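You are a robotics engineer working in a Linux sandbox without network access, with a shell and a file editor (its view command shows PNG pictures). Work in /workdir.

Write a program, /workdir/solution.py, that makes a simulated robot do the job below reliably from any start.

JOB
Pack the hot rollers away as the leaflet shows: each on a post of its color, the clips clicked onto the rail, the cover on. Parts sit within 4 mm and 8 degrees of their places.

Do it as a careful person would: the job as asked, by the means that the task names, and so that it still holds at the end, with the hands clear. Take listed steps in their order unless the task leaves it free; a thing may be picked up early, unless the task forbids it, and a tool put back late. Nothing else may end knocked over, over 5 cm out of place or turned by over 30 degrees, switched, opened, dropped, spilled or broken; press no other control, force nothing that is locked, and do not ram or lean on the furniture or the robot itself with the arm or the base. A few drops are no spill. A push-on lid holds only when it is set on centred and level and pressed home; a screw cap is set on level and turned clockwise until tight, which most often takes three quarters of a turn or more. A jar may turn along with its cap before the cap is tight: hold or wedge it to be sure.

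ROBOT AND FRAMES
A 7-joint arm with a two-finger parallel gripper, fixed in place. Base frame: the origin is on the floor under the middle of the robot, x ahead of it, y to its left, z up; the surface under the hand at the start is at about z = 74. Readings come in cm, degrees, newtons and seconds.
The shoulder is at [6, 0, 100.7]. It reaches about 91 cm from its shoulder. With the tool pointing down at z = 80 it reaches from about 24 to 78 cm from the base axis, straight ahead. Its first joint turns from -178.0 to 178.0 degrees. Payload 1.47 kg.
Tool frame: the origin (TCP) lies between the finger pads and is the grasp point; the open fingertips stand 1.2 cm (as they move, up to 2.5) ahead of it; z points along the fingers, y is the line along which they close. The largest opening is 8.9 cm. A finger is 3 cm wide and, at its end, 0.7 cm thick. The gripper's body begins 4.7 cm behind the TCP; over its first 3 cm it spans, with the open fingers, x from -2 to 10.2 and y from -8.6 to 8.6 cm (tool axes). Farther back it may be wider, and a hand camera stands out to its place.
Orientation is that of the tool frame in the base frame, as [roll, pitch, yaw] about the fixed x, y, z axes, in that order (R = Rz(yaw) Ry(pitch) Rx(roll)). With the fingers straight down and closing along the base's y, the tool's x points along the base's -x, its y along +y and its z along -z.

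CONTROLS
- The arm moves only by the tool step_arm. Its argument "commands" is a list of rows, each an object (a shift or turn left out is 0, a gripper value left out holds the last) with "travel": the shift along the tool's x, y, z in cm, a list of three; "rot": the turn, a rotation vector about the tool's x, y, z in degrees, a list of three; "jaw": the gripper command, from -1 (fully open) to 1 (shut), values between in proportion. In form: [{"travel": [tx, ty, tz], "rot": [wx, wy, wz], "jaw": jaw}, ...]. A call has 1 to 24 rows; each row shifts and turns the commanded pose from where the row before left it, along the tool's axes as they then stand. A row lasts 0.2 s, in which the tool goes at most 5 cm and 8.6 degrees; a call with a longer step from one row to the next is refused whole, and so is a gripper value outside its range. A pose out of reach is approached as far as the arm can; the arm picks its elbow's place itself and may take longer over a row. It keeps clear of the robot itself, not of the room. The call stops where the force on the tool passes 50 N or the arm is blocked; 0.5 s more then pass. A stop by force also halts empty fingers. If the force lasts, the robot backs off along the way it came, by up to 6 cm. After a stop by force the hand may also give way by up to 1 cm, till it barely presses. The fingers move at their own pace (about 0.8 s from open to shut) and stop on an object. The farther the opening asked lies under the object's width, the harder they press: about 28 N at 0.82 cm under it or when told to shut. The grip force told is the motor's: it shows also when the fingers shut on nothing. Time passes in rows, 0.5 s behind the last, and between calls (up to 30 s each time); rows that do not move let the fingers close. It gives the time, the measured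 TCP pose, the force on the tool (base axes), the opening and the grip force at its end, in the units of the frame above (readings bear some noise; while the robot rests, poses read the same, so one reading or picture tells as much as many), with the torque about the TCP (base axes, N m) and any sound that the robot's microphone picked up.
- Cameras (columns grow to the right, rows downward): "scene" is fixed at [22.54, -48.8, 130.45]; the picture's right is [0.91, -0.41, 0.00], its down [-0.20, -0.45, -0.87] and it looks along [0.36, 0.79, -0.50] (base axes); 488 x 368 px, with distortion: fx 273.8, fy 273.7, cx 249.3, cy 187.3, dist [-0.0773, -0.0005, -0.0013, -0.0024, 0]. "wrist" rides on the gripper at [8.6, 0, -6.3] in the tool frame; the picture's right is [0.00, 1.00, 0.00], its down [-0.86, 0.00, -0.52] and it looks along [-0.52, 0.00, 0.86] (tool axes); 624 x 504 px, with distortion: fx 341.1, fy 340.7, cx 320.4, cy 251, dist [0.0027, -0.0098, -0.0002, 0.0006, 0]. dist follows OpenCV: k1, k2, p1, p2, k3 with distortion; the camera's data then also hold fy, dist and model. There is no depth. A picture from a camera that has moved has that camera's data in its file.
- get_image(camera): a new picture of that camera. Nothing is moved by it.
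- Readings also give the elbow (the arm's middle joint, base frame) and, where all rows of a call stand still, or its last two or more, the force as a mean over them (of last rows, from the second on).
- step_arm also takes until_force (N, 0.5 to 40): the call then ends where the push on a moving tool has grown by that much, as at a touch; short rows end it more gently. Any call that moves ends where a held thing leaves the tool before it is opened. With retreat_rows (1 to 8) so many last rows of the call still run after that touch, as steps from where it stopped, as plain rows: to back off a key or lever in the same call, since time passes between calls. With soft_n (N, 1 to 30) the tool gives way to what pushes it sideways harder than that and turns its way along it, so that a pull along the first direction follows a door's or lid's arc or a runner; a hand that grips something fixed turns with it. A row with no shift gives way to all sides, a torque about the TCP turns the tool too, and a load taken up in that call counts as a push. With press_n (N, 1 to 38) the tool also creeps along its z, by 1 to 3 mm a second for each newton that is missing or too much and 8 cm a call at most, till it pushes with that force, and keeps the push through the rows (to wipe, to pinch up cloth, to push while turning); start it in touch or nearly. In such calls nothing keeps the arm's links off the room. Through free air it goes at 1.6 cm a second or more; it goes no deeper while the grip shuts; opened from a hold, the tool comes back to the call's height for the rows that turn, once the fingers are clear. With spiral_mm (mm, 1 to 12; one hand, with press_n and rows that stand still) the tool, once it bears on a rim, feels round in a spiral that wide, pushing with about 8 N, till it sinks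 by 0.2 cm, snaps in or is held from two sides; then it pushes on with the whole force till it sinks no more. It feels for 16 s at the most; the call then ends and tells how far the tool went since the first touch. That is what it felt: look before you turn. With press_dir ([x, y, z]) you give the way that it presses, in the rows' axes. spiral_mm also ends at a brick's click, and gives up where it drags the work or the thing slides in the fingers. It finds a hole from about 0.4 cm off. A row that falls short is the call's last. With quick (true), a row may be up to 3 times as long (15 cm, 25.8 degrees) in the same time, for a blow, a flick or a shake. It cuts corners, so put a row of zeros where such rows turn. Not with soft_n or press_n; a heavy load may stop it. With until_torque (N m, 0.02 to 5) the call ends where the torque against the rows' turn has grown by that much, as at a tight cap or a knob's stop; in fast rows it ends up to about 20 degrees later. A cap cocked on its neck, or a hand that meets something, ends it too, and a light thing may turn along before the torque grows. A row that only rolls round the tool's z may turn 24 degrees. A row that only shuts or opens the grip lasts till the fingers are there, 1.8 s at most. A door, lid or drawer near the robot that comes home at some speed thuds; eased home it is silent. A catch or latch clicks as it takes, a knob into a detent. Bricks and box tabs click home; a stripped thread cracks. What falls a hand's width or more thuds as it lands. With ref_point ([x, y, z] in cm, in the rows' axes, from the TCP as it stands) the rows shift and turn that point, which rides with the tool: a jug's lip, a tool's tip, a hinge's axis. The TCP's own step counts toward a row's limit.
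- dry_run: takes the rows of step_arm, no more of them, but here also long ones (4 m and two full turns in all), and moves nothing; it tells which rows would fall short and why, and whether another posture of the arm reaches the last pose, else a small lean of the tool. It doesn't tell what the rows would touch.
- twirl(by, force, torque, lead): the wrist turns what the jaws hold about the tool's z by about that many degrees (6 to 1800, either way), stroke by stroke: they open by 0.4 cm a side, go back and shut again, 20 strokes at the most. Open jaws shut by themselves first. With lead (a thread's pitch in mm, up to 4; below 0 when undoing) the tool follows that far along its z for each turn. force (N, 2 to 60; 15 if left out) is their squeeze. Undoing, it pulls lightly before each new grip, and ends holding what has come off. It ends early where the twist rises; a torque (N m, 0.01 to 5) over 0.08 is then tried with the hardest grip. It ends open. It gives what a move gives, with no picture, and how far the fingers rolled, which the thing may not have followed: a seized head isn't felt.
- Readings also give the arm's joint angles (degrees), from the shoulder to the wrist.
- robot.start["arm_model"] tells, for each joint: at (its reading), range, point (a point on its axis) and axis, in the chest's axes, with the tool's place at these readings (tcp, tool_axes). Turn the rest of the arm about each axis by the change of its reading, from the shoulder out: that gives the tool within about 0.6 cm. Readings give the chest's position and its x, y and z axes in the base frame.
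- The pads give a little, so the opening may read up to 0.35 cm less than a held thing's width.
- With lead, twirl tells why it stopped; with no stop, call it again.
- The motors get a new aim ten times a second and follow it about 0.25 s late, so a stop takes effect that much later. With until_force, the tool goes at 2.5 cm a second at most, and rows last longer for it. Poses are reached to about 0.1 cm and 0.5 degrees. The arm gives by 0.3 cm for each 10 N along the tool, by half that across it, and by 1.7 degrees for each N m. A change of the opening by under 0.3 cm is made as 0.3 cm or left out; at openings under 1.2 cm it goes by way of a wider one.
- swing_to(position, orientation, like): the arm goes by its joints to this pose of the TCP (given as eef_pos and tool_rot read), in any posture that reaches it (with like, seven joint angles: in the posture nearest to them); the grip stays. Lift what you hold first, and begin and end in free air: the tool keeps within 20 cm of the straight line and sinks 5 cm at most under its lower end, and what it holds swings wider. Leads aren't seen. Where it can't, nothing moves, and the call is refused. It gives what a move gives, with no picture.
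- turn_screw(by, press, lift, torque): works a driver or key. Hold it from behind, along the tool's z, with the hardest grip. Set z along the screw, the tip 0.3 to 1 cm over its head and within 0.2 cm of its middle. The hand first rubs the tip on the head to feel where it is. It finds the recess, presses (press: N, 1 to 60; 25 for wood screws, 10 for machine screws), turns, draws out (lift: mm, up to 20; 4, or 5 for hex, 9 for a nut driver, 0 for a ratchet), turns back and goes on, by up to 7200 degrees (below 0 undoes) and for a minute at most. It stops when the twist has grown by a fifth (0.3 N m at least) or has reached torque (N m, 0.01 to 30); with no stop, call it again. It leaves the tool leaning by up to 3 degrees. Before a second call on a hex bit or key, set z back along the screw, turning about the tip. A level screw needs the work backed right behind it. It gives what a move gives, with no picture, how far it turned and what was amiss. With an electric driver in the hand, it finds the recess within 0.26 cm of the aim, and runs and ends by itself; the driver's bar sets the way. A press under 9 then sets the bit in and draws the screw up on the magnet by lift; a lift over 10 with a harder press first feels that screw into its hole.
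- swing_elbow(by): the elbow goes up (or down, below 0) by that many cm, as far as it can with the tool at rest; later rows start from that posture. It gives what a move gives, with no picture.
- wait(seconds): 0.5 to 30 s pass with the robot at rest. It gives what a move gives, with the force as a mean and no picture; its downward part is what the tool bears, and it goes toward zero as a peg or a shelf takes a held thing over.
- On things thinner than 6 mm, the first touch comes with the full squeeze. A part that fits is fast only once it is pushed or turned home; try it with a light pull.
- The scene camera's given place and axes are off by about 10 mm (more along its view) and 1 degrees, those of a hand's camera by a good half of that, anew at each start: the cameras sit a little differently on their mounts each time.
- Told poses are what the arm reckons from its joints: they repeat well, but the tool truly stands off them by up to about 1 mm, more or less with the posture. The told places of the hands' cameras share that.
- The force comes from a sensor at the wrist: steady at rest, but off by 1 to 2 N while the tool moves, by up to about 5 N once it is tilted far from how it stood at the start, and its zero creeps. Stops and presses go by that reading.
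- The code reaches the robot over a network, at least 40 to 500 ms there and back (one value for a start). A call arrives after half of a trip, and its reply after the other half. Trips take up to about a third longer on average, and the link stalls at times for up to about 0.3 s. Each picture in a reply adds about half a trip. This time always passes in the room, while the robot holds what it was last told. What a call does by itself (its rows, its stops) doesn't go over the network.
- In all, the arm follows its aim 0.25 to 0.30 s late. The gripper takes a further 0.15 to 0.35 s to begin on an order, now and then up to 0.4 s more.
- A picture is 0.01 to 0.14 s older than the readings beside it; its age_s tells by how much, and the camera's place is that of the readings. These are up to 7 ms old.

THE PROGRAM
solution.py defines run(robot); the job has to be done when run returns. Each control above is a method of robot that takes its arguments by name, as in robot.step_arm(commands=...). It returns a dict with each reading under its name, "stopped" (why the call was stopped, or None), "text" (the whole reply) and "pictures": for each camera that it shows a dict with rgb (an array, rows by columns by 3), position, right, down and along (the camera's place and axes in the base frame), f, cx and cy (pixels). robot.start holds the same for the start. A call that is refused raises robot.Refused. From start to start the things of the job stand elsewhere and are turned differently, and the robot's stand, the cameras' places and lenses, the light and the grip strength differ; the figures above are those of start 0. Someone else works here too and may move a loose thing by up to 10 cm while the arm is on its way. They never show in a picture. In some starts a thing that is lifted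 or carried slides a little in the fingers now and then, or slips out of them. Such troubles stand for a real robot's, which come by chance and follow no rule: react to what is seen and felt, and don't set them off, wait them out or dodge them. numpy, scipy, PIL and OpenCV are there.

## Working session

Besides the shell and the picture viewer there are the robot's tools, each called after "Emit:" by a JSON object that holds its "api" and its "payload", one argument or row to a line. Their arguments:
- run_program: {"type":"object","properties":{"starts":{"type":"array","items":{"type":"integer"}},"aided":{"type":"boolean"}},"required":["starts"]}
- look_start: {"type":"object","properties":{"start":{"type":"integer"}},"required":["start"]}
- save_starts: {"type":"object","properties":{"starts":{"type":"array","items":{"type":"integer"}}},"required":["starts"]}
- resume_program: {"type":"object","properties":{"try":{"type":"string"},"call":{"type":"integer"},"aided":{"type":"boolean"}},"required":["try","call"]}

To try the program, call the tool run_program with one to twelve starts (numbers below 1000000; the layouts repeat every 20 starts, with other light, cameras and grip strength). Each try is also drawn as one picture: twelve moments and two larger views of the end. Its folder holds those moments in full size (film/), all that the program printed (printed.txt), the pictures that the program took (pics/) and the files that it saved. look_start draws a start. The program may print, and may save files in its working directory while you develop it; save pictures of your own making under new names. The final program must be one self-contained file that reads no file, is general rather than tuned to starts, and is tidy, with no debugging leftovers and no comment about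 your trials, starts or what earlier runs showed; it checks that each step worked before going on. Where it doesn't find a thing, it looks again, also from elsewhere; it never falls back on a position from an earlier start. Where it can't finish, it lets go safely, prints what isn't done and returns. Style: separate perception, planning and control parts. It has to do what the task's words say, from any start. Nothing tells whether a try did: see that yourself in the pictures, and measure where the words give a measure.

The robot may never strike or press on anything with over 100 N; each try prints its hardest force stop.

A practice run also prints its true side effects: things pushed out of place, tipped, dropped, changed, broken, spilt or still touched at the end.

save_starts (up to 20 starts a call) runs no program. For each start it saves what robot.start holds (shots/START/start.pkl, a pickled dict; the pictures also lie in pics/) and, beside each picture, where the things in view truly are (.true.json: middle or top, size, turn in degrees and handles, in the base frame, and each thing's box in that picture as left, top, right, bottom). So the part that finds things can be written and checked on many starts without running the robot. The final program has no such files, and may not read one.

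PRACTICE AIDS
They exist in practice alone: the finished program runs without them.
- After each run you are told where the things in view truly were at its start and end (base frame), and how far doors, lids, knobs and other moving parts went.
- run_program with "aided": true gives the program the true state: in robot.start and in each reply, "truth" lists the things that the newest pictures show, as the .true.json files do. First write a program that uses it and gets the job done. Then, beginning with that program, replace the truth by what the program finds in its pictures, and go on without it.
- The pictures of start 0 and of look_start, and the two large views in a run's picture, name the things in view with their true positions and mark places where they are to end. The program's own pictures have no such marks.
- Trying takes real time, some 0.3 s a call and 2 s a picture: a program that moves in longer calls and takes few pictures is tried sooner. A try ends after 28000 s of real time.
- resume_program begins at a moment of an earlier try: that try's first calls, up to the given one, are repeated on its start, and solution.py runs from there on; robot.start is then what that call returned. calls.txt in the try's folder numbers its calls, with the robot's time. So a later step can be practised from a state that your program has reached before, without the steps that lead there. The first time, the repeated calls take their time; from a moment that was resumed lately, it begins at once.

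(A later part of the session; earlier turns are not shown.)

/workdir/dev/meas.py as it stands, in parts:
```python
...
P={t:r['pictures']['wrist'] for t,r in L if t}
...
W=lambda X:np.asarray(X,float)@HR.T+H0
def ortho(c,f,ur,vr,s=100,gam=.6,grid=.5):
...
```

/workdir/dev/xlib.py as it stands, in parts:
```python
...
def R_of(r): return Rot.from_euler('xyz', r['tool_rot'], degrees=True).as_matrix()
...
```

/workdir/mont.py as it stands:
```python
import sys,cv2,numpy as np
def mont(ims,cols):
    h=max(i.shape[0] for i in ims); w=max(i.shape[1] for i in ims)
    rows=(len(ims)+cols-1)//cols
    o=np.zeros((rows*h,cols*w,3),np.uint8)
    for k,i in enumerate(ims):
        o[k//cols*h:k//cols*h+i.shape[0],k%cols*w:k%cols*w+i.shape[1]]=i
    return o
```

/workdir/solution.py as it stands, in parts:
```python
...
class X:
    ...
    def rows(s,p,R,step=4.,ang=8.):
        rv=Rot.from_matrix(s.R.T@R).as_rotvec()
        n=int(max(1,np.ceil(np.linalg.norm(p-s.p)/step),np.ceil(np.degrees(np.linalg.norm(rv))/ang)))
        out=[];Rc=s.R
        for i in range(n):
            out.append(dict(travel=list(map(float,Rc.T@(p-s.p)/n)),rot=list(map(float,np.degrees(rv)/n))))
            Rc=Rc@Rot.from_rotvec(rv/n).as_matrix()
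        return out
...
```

View /workdir/v/a.png

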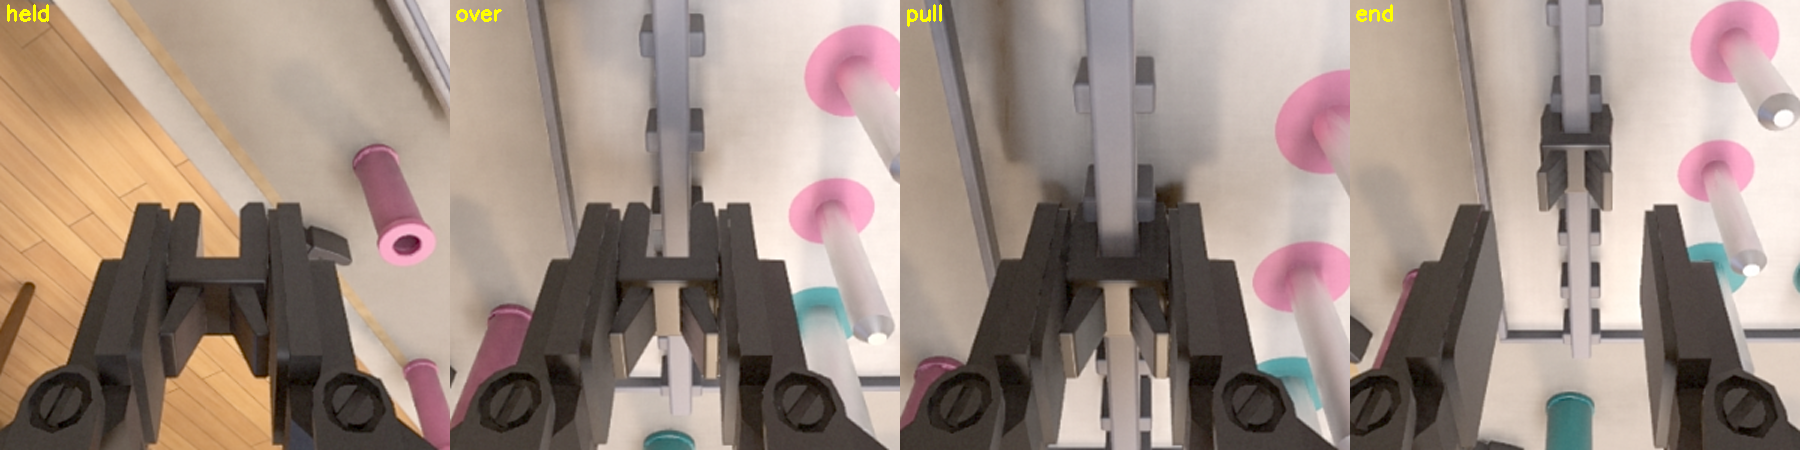

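```bash
cd /workdir
cat > dev/m3.py <<'E'
from meas import *
l=pickle.load(open('runs/006_start2/log.pkl','rb'))
for t,r in l:
    c=r['pictures']['wrist']; s=r['state']; R=R_of(s)
    C=np.column_stack([c['right'],c['down'],c['along']]); N=np.array([[0,-.8563,-.5164],[1,0,0],[0,-.5164,.8563]])
    Rt=C@N.T; print(t,s['eef_pos'],(c['position']-Rt@[8.64,0,-6.25]).round(2),s['tool_rot'],Rot.from_matrix(Rt).as_euler('xyz',degrees=True).round(2))
K=lambda X:np.asarray(X)+[44.3,14.9,0]
ims=[ortho(P['k3'],lambda U,V:K(np.stack([U,V,0*U+84.7],-1)),(-4,4),(-2,2),75),
 ortho(P['k2'],lambda U,V:K(np.stack([U,0*U-.7,V],-1)),(-4,4),(81.5,85.5),75),
 ortho(P['k1'],lambda U,V:K(np.stack([0*U-3,U,V],-1)),(-4,4),(81.5,85.5),75),
 ortho(P['h1'],lambda U,V:W(np.stack([U,V,0*U+78.9],-1)),(5,13),(-11,-7),75),
 ortho(P['h8'],lambda U,V:W(np.stack([U,0*U-9.6,V],-1)),(5,13),(76,80),75),
 ortho(P['h2'],lambda U,V:W(np.stack([U,0*U-9.6,V],-1)),(5,13),(76,80),75),
 ortho(P['r0'],lambda U,V:np.stack([U+37.4,V-41.9,0*U+81.1],-1),(-4,4),(-2,2),75),
 ortho(P['r0'],lambda U,V:np.stack([U+50.6,V-48.3,0*U+81.1],-1),(-4,4),(-2,2),75),
 ortho(P['h2'],lambda U,V:np.stack([U+30.2,V-30.9,0*U+81.1],-1),(-4,4),(-2,2),75),
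 ortho(P['h8'],lambda U,V:W(np.stack([U,0*U-.66,V],-1)),(1,9),(80,84),75),
 ortho(P['h8'],lambda U,V:W(np.stack([U,0*U+4.93,V],-1)),(-8.7,-.7+1),(80,84),66),
 ortho(P['k2'],lambda U,V:K(np.stack([U,0*U-8.8,V],-1)),(5,13),(80,84),75)]
cv2.imwrite('v/a.png',mont(ims,3))
E
python3 dev/m3.py
```

```text
pre [27.56, -21.18, 78.1] [ 27.48 -21.2   78.12] [-180.0, 0.0, 57.0] [-1.7995e+02  1.1000e-01  5.6980e+01]
held [27.58, -21.21, 90.69] [ 27.51 -21.22  90.67] [-180.0, 0.0, 57.0] [-1.7995e+02  1.0000e-01  5.6960e+01]
over [38.33, -18.97, 84.89] [ 38.26 -19.04  84.93] [179.7, -0.1, 89.9] [ 1.7975e+02 -9.0000e-02  8.9870e+01]
o0 [38.27, -19.02, 85.07] [ 38.2  -19.09  85.08] [179.7, -0.2, 89.9] [ 1.7975e+02 -1.1000e-01  8.9850e+01]
o1 [38.42, -19.04, 85.03] [ 38.33 -19.1   85.05] [179.7, -0.2, 89.9] [ 1.7976e+02 -1.1000e-01  8.9820e+01]
o2 [38.26, -19.04, 84.95] [ 38.19 -19.09  84.96] [179.7, -0.2, 89.9] [ 1.7974e+02 -1.1000e-01  8.9840e+01]
o3 [38.33, -18.93, 85.05] [ 38.26 -19.01  85.05] [179.7, -0.1, 89.9] [ 1.7976e+02 -1.2000e-01  8.9860e+01]
t3 [38.36, -18.93, 82.24] [ 38.31 -18.98  82.26] [179.7, -0.1, 89.9] [ 1.7977e+02 -8.0000e-02  8.9840e+01]
t5 [38.38, -18.95, 82.24] [ 38.33 -19.    82.26] [179.7, -0.2, 89.9] [ 1.7978e+02 -1.0000e-01  8.9840e+01]
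t10 [38.41, -18.95, 82.14] [ 38.35 -19.01  82.15] [179.9, 0.0, 89.9] [1.7994e+02 2.0000e-02 8.9890e+01]
t10 [38.41, -18.95, 82.14] [ 38.35 -19.01  82.15] [179.9, 0.0, 89.9] [1.7995e+02 2.0000e-02 8.9890e+01]
t10 [38.41, -18.95, 82.14] [ 38.35 -19.01  82.15] [179.9, 0.0, 89.9] [1.7994e+02 2.0000e-02 8.9890e+01]
pull [38.4, -18.95, 82.14] [ 38.35 -19.01  82.15] [179.8, 0.0, 89.9] [1.7993e+02 1.0000e-02 8.9890e+01]Traceback (most recent call last):
  File "/workdir/dev/m3.py", line 4, in <module>
    c=r['pictures']['wrist']; s=r['state']; R=R_of(s)
                                ~^^^^^^^^^
KeyError: 'state'
```

View /workdir/v/a.png

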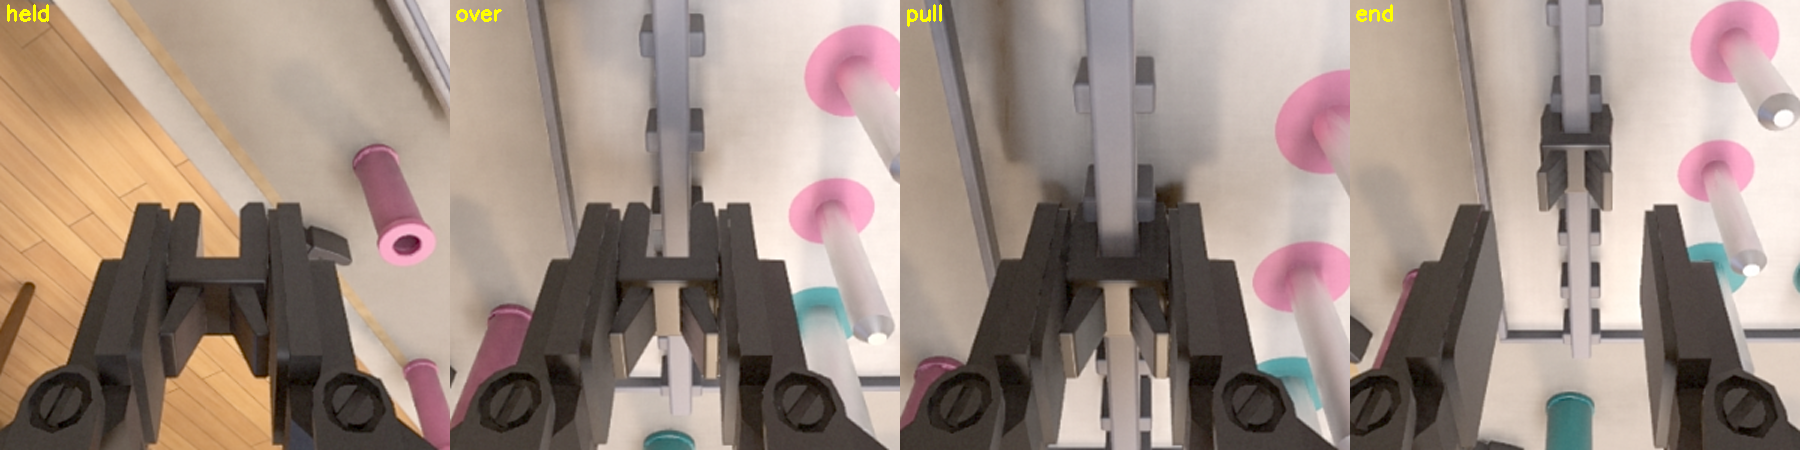

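```bash
cd /workdir; sed -i 's/^for t,r in l:/for t,r in []:/' dev/m3.py; python3 dev/m3.py
```

```text
(no output)
```

View /workdir/v/a.png

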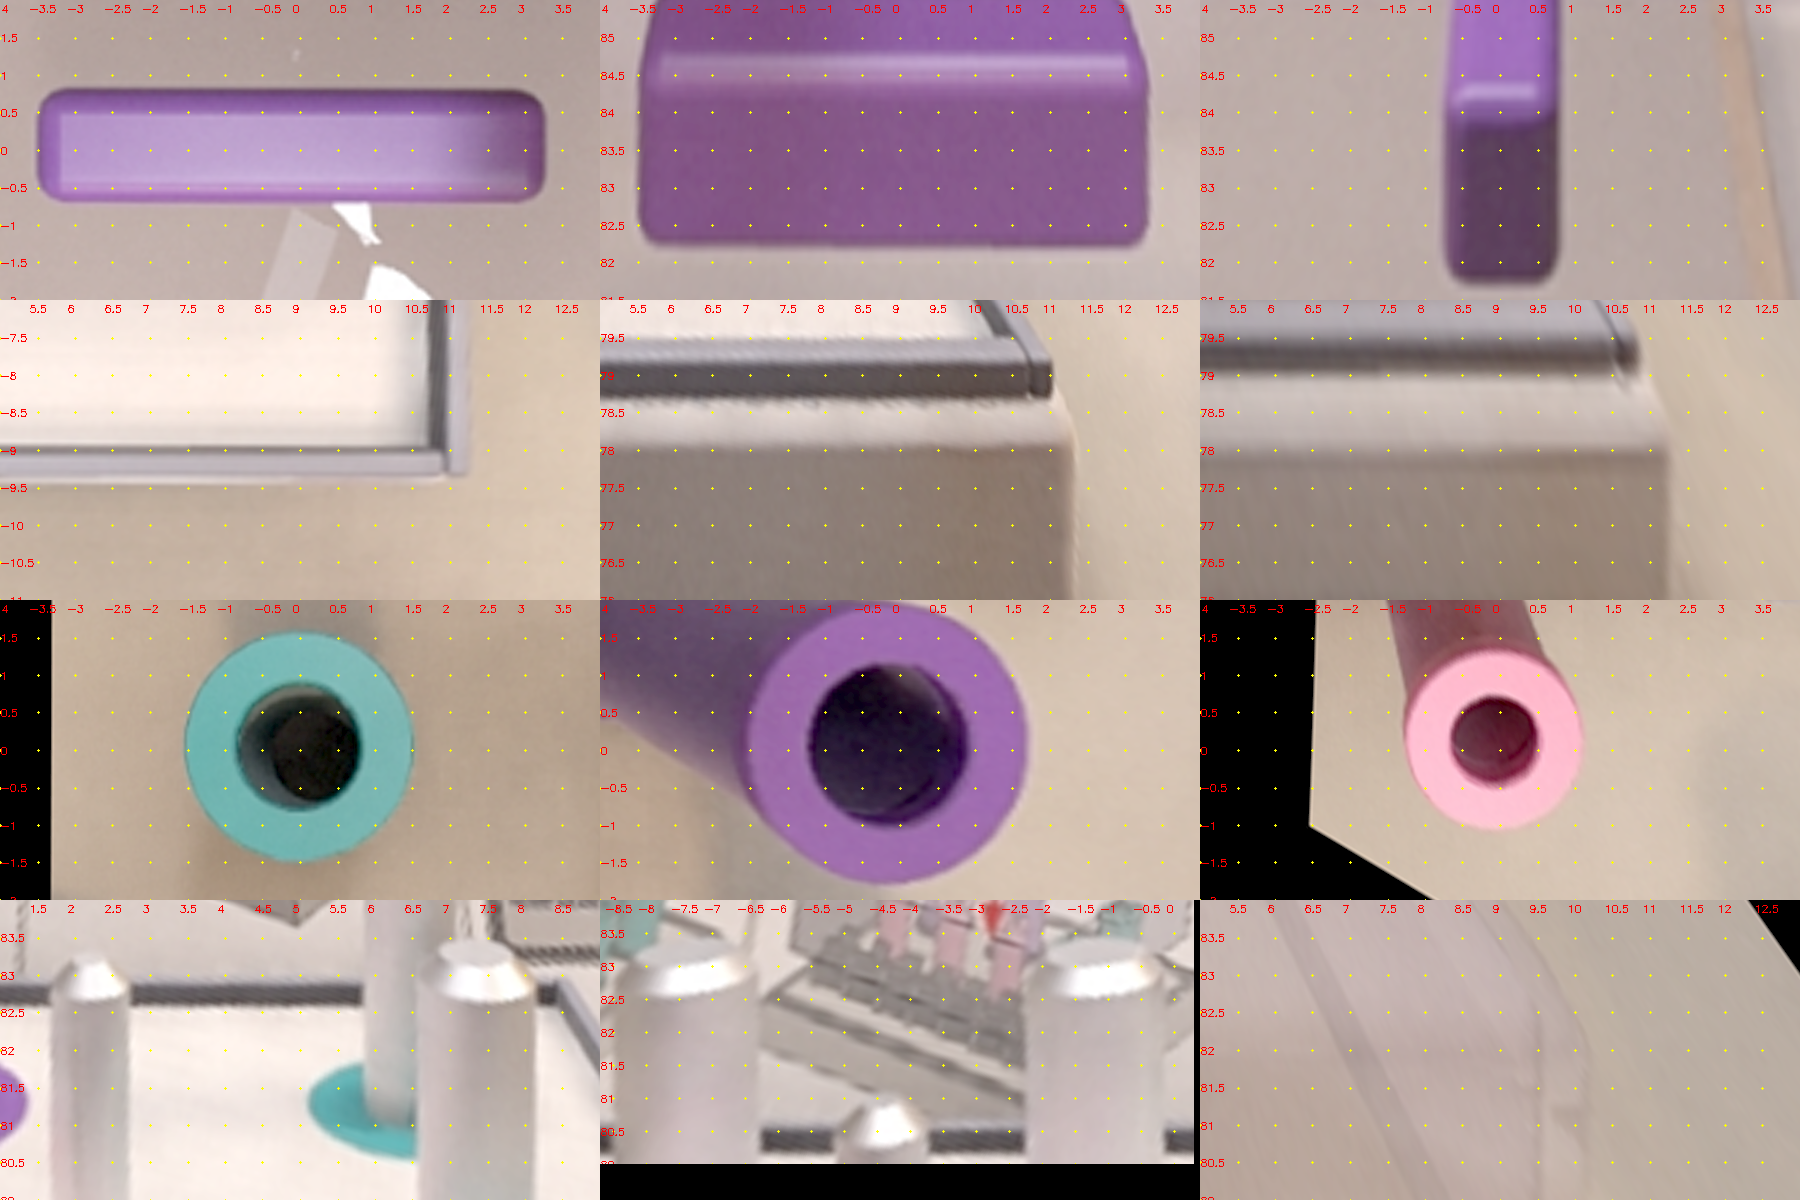

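```bash
cd /workdir
mkdir -p dev/src; cat > dev/src/10_base.py <<'E'
"""Packs a hot roller set: rollers on their posts, clips on the rail, cover on top.

Lengths are in cm, forces in newtons, angles in degrees unless a name says otherwise.
Sections: geometry, product data, perception, planning, control, and the job itself.
"""
import itertools
from dataclasses import dataclass, field

import cv2
import numpy as np
from scipy import ndimage
from scipy.optimize import least_squares
from scipy.spatial import ConvexHull
from scipy.spatial.transform import Rotation


# ======================================================================================
# Geometry
# ======================================================================================

X, Y, Z = np.eye(3)


def unit(v):
    v = np.asarray(v, float)
    return v / (np.linalg.norm(v, axis=-1, keepdims=True) + 1e-12)


def turn(axis, degrees):
    """Rotation matrix about an axis."""
    return cv2.Rodrigues(unit(axis) * np.radians(degrees))[0]


def angle(a, b):
    """Angle between two directions."""
    return np.degrees(np.arccos(np.clip(unit(a) @ unit(b), -1, 1)))


def align(a, b):
    """The smallest rotation that takes direction a to direction b."""
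    return turn(np.cross(a, b) + 1e-9 * np.cross(a, [0.6, 0.64, 0.48]), angle(a, b))


def axes_from(z, x):
    """Rotation matrix with the given z axis and with its x axis as near to x as can be."""
    z = unit(z)
    x = unit(x - z * (z @ x))
    return np.column_stack([x, np.cross(z, x), z])


def heading(degrees):
    return np.array([np.cos(np.radians(degrees)), np.sin(np.radians(degrees)), 0.0])


def grid(*ranges):
    """All combinations of the given coordinates, as rows."""
    return np.stack(np.meshgrid(*ranges, indexing="ij"), -1).reshape(-1, len(ranges))


class Pose:
    """A rigid transform; `pose @ other` chains it, `pose(points)` applies it."""

    def __init__(self, R=np.eye(3), p=(0.0, 0.0, 0.0)):
        self.R, self.p = np.asarray(R, float), np.asarray(p, float)

    def __matmul__(self, other):
        return Pose(self.R @ other.R, self.R @ other.p + self.p)

    def __call__(self, points):
        return np.asarray(points, float) @ self.R.T + self.p

    def local(self, points):
        return (np.asarray(points, float) - self.p) @ self.R

    def inverse(self):
        return Pose(self.R.T, -self.R.T @ self.p)

    def shifted(self, by):
        return Pose(self.R, self.p + by)

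    def rotation_to(self, other):
        """Rotation vector, in this pose's own axes, that turns it into the other."""
        return Rotation.from_matrix(self.R.T @ other.R).as_rotvec(degrees=True)

    def gap_to(self, other):
        """Distance and angle to another pose."""
        return np.linalg.norm(other.p - self.p), np.linalg.norm(self.rotation_to(other))

    def toward(self, other, share):
        rotation = Rotation.from_rotvec(share * self.rotation_to(other), degrees=True)
        return Pose(self.R @ rotation.as_matrix(), self.p + share * (other.p - self.p))


def box(x, y, z):
    """Corners of a box given by its three ranges."""
    return grid(x, y, z).astype(float)


def drum(radius, z, centre=(0.0, 0.0), sides=32):
    """Corners of an upright prism that stands for a cylinder."""
    ring = np.array([heading(a)[:2] for a in np.arange(sides) * 360 / sides])
    return np.array([[*(radius * r + centre), height] for height in z for r in ring])


class Solid:
    """A union of convex pieces, with points sampled along its outer edges."""

    def __init__(self, pieces, spacing=0.25):
        self.pieces = pieces
        self.corners = np.vstack(pieces)
        self.radius = np.linalg.norm(self.corners, axis=1).max()
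        hulls = [ConvexHull(piece) for piece in pieces]
        planes = [np.unique(hull.equations.round(6), axis=0) for hull in hulls]
        most = max(map(len, planes))
        self.planes = np.array([np.resize(p, (most, 4)) for p in planes])
        edges = np.array([e for hull in hulls for e in self._edges(hull, spacing)])
        point, _, one, other = edges.transpose(1, 0, 2)
        outer = np.ones(len(edges), bool)
        for a, b in ((one, other), (other, one)):
            into_face = unit(a * (a * b).sum(1, keepdims=True) - b)
            outer &= self.distance(point + 0.02 * a + 0.02 * into_face) > 0
        self.edge_point, self.edge_tangent, *self.edge_faces = edges[outer].transpose(1, 0, 2)
        self.edge_sharp = (one * other).sum(1)[outer] < 0.75

    @staticmethod
    def _edges(hull, spacing):
        for i, neighbours in enumerate(hull.neighbors):
            for j in neighbours[neighbours > i]:
                one, other = hull.equations[i, :3], hull.equations[j, :3]
                if one @ other < 0.9999:
                    a, b = hull.points[np.intersect1d(hull.simplices[i], hull.simplices[j])]
                    count = max(1, round(np.linalg.norm(b - a) / spacing))
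                    for share in (np.arange(count) + 0.5) / count:
                        yield a + share * (b - a), unit(b - a), one, other

    def _heights(self, points):
        flat = self.planes.reshape(-1, 4)
        return (points @ flat[:, :3].T + flat[:, 3]).reshape(len(points), *self.planes.shape[:2])

    def distance(self, points):
        """Signed distance of points from the surface (a lower bound beyond corners)."""
        return self._heights(points).max(2).min(1)

    def blocks(self, origin, ends):
        """Whether the solid cuts each segment from the origin to one of the ends."""
        start = self._heights(origin[None])
        rise = self._heights(ends) - start
        crossing = -start / np.where(np.abs(rise) < 1e-9, 1e-9, rise)
        enter = np.where(rise <= -1e-9, crossing, 0).max(2)
        leave = np.where(rise > -1e-9, crossing, 1).min(2)
        return (np.maximum(enter, 0) < np.minimum(leave, 1)).any(1)

    def skin(self, spacing):
        """Points spread over the surface, for clearance tests."""
        points = [self.corners]
        for piece in self.pieces:
            for a, b, c in piece[ConvexHull(piece).simplices]:
                n = int(np.ceil(np.linalg.norm([b - a, c - a, c - b], axis=1).max() / spacing * 2))
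                shares = grid(range(n + 1), range(n + 1)) / n
                points.append(a + shares[shares.sum(1) <= 1.001] @ [b - a, c - a])
        points = np.vstack(points)
        points = points[self.distance(points) > -0.02]
        return points[np.unique(np.floor(points / spacing + 0.5), axis=0, return_index=True)[1]]
E
cat > dev/src/41_kin.py <<'E'
class Kinematics:
    """The arm's joints, worked out with the elbow kept straight up."""

    FREE = [0, 1, 3, 4, 5, 6]

    def __init__(self, start):
        model = start["arm_model"]
        chest = Pose(np.transpose(start["chest axes"]), start["chest position"])
        self.zero = np.array(model["at"], float)
        self.limits = np.array(model["range"], float)
        self.axes = unit(np.array(model["axis"]) @ chest.R.T)
        self.points = chest(model["point"])
        u, _, v = np.linalg.svd(np.transpose(model["tool_axes"]))
        self.tool = chest @ Pose(u @ v, model["tcp"])
        self.shoulder = self.points[0]

    def _chain(self, joints):
        """Tool rotations and positions, joint axes and joint points for rows of angles."""
        R, p = np.tile(np.eye(3), (len(joints), 1, 1)), np.zeros((len(joints), 3))
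        axes, points = [], []
        for axis, point, q in zip(self.axes, self.points, np.radians(joints - self.zero).T):
            axes.append(R @ axis)
            points.append(R @ point + p)
            K = np.cross(np.eye(3), axis)
            R = R @ (np.eye(3) + np.sin(q)[:, None, None] * K
                     + (1 - np.cos(q))[:, None, None] * (K @ K))
            p = points[-1] - R @ point
        return R @ self.tool.R, R @ self.tool.p + p, np.stack(axes, 1), np.stack(points, 1)

    def poses(self, joints):
        R, p, _, _ = self._chain(np.atleast_2d(joints))
        return [Pose(*pair) for pair in zip(R, p)]

    def forearm(self, joints):
        """Points along the wrist and the near half of the forearm."""
        points = self._chain(np.atleast_2d(joints))[3]
        elbow, wrist, flange = points[:, 3], points[:, 5], points[:, 6]
        return np.stack([wrist, (wrist + flange) / 2, 0.8 * wrist + 0.2 * elbow,
                         0.6 * wrist + 0.4 * elbow], 1)

    def _guess(self, R, p):
        """Joint angles that come near each pose, from the arm's plane alone."""
        wrist = p - 24.7 * R[:, :, 2] - self.shoulder
        joints = np.zeros((len(p), 7))
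        joints[:, 0] = np.degrees(np.arctan2(wrist[:, 1], wrist[:, 0]))
        reach = np.linalg.norm(wrist[:, :2], axis=1)
        joints[:, 1] = np.interp(reach, [25, 45, 65, 72], [-20, 10, 50, 70])
        joints[:, 3] = np.interp(reach, [25, 45, 65, 72], [155, 120, 65, 35])
        axes = self._chain(joints)[2]
        along, hinge, tool_z = axes[:, 4], axes[:, 5], R[:, :, 2]
        wanted = unit(np.cross(along, tool_z))
        joints[:, 4] = np.degrees(np.arctan2((np.cross(hinge, wanted) * along).sum(1),
                                             (hinge * wanted).sum(1)))
        joints[:, 5] = np.degrees(np.arccos(np.clip((along * tool_z).sum(1), -1, 1)))
        near = self._chain(joints)[0]
        joints[:, 6] = np.degrees(np.arctan2((R[:, :, 0] * near[:, :, 1]).sum(1),
                                             (R[:, :, 0] * near[:, :, 0]).sum(1)))
        return joints

    def solve(self, poses, seeds=None):
        """Joint angles for each pose, and whether the arm holds that pose comfortably."""
        R, p = np.array([pose.R for pose in poses]), np.array([pose.p for pose in poses])
        joints = self._guess(R, p) if seeds is None else np.array(seeds, float)
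        for _ in range(25):
            now_R, now_p, axes, points = self._chain(joints)
            spin = Rotation.from_matrix(R @ now_R.transpose(0, 2, 1)).as_rotvec()
            error = np.hstack([p - now_p, 25 * spin])
            if np.abs(error).max() < 0.01:
                break
            J = np.concatenate([np.cross(axes, now_p[:, None] - points), 25 * axes], 2)[:, self.FREE]
            step = np.linalg.solve(J @ J.transpose(0, 2, 1) + np.eye(6), J @ error[:, :, None])[:, :, 0]
            largest = np.abs(step).max(1, keepdims=True)
            joints[:, self.FREE] += np.degrees(step * np.minimum(1, 0.4 / (largest + 1e-9)))
        if seeds is None:
            joints[:, 6] = (joints[:, 6] + 180) % 360 - 180
        room = np.minimum(joints - self.limits[:, 0], self.limits[:, 1] - joints).min(1)
        good = (np.abs(error).max(1) < 0.05) & (room > 6) & (joints[:, 3] > 24)
        return joints, good & (joints[:, 5] > 12) & (np.abs(joints[:, 4]) < 125)
E
cat > /tmp/t.py <<'E'
exec(open('dev/src/10_base.py').read()); exec(open('dev/src/41_kin.py').read())
import pickle,time
np.set_printoptions(suppress=True,precision=1,linewidth=150)
st=pickle.load(open('shots/2/start.pkl','rb')); K=Kinematics(st)
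print(K.poses(np.array([56.5,-44.9,-86.5,143,-56.8,57.2,-79]))[0].p, K.shoulder)
for r in (25,30,40,55,65,68,70,71,72):
    P=[Pose(axes_from(-Z,heading(a)),[6+r,0,78]) for a in (0,90,-160)]; q,g=K.solve(P); print(r,q[0],q[1:,6],g)
for t in (15,30,45,55):
    rs=np.arange(70,92,.25); P=[Pose(axes_from(-Z*np.cos(np.radians(t))+X*np.sin(np.radians(t)),X),[6+r,0,85]) for r in rs]; q,g=K.solve(P); print(t,rs[g].max(),q[g][-1])
P=[Pose(turn(heading(b),45)@axes_from(-Z,heading(a)),[6+r,0,78]) for a in range(0,360,15) for b in range(0,360,30) for r in (35,50,65)]
t=time.time(); q,g=K.solve(P); print(len(P),g.reshape(24,12,3).mean(0).T,time.time()-t)
for j4 in (0,10,15,20,24,30,40): 
    pts=K._chain(np.array([[0,0,0,j4,0,0,0.]]))[3][0]; print(j4,np.linalg.norm(pts[5]-pts[0]))
E
python3 /tmp/t.py
```

```text
[ 38.4 -18.9  82.1] [  6.    0.  100.7]
25 [ -0.1 -18.9   0.  173.   -0.   25.9  -0. ] [-90. 160.] [ True  True  True]
30 [ -0.1  -8.4   0.  163.4  -0.   25.   -0. ] [-90. 160.] [ True  True  True]
40 [ -0.    7.8   0.  143.6  -0.   28.7  -0. ] [-90. 160.] [ True  True  True]
55 [ -0.   29.8   0.  109.3  -0.   40.9  -0. ] [-90. 160.] [ True  True  True]
65 [-0.  47.5  0.  78.6 -0.  53.9 -0. ] [-90. 160.] [ True  True  True]
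68 [-0.  54.7  0.  65.8 -0.  59.6 -0. ] [-90. 160.] [ True  True  True]
70 [-0.  60.8  0.  54.6 -0.  64.5 -0. ] [-90. 160.] [ True  True  True]
71 [-0.  64.8  0.  47.4 -0.  67.8 -0. ] [-90. 160.] [ True  True  True]
72 [-0.  70.7  0.  36.6 -0.  72.8 -0. ] [-90. 160.] [ True  True  True]
15 78.25 [-0.  71.5  0.  28.3  0.  65.3 -0. ]
30 83.75 [-0.  76.3  0.  26.5  0.  47.3 -0. ]
45 87.5 [-0.  79.4  0.  29.6  0.  26.  -0. ]Traceback (most recent call last):
  File "/tmp/t.py", line 9, in <module>
    rs=np.arange(70,92,.25); P=[Pose(axes_from(-Z*np.cos(np.radians(t))+X*np.sin(np.radians(t)),X),[6+r,0,85]) for r in rs]; q,g=K.solve(P); print(t,rs[g].max(),q[g][-1])
                                                                                                                                                     ~~~~~~~~~^^
    return umr_maximum(a, axis, None, out, keepdims, initial, where)
ValueError: zero-size array to reduction operation maximum which has no identity
```

```bash
cd /workdir; ls; ls dev dev/src runs
```

```text
dev
mont.py
pics
runs
shots
solution.py
start0
truth.txt
v
dev:
ba0.py
cal2.npy
e1.py
e2.py
e3.py
e4.py
e5.py
m1.py
m2.py
m3.py
meas.py
src
xlib.py

dev/src:
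10_base.py
41_kin.py

runs:
002_start2
003_start2
004_start0
005_start2
006_start2
```

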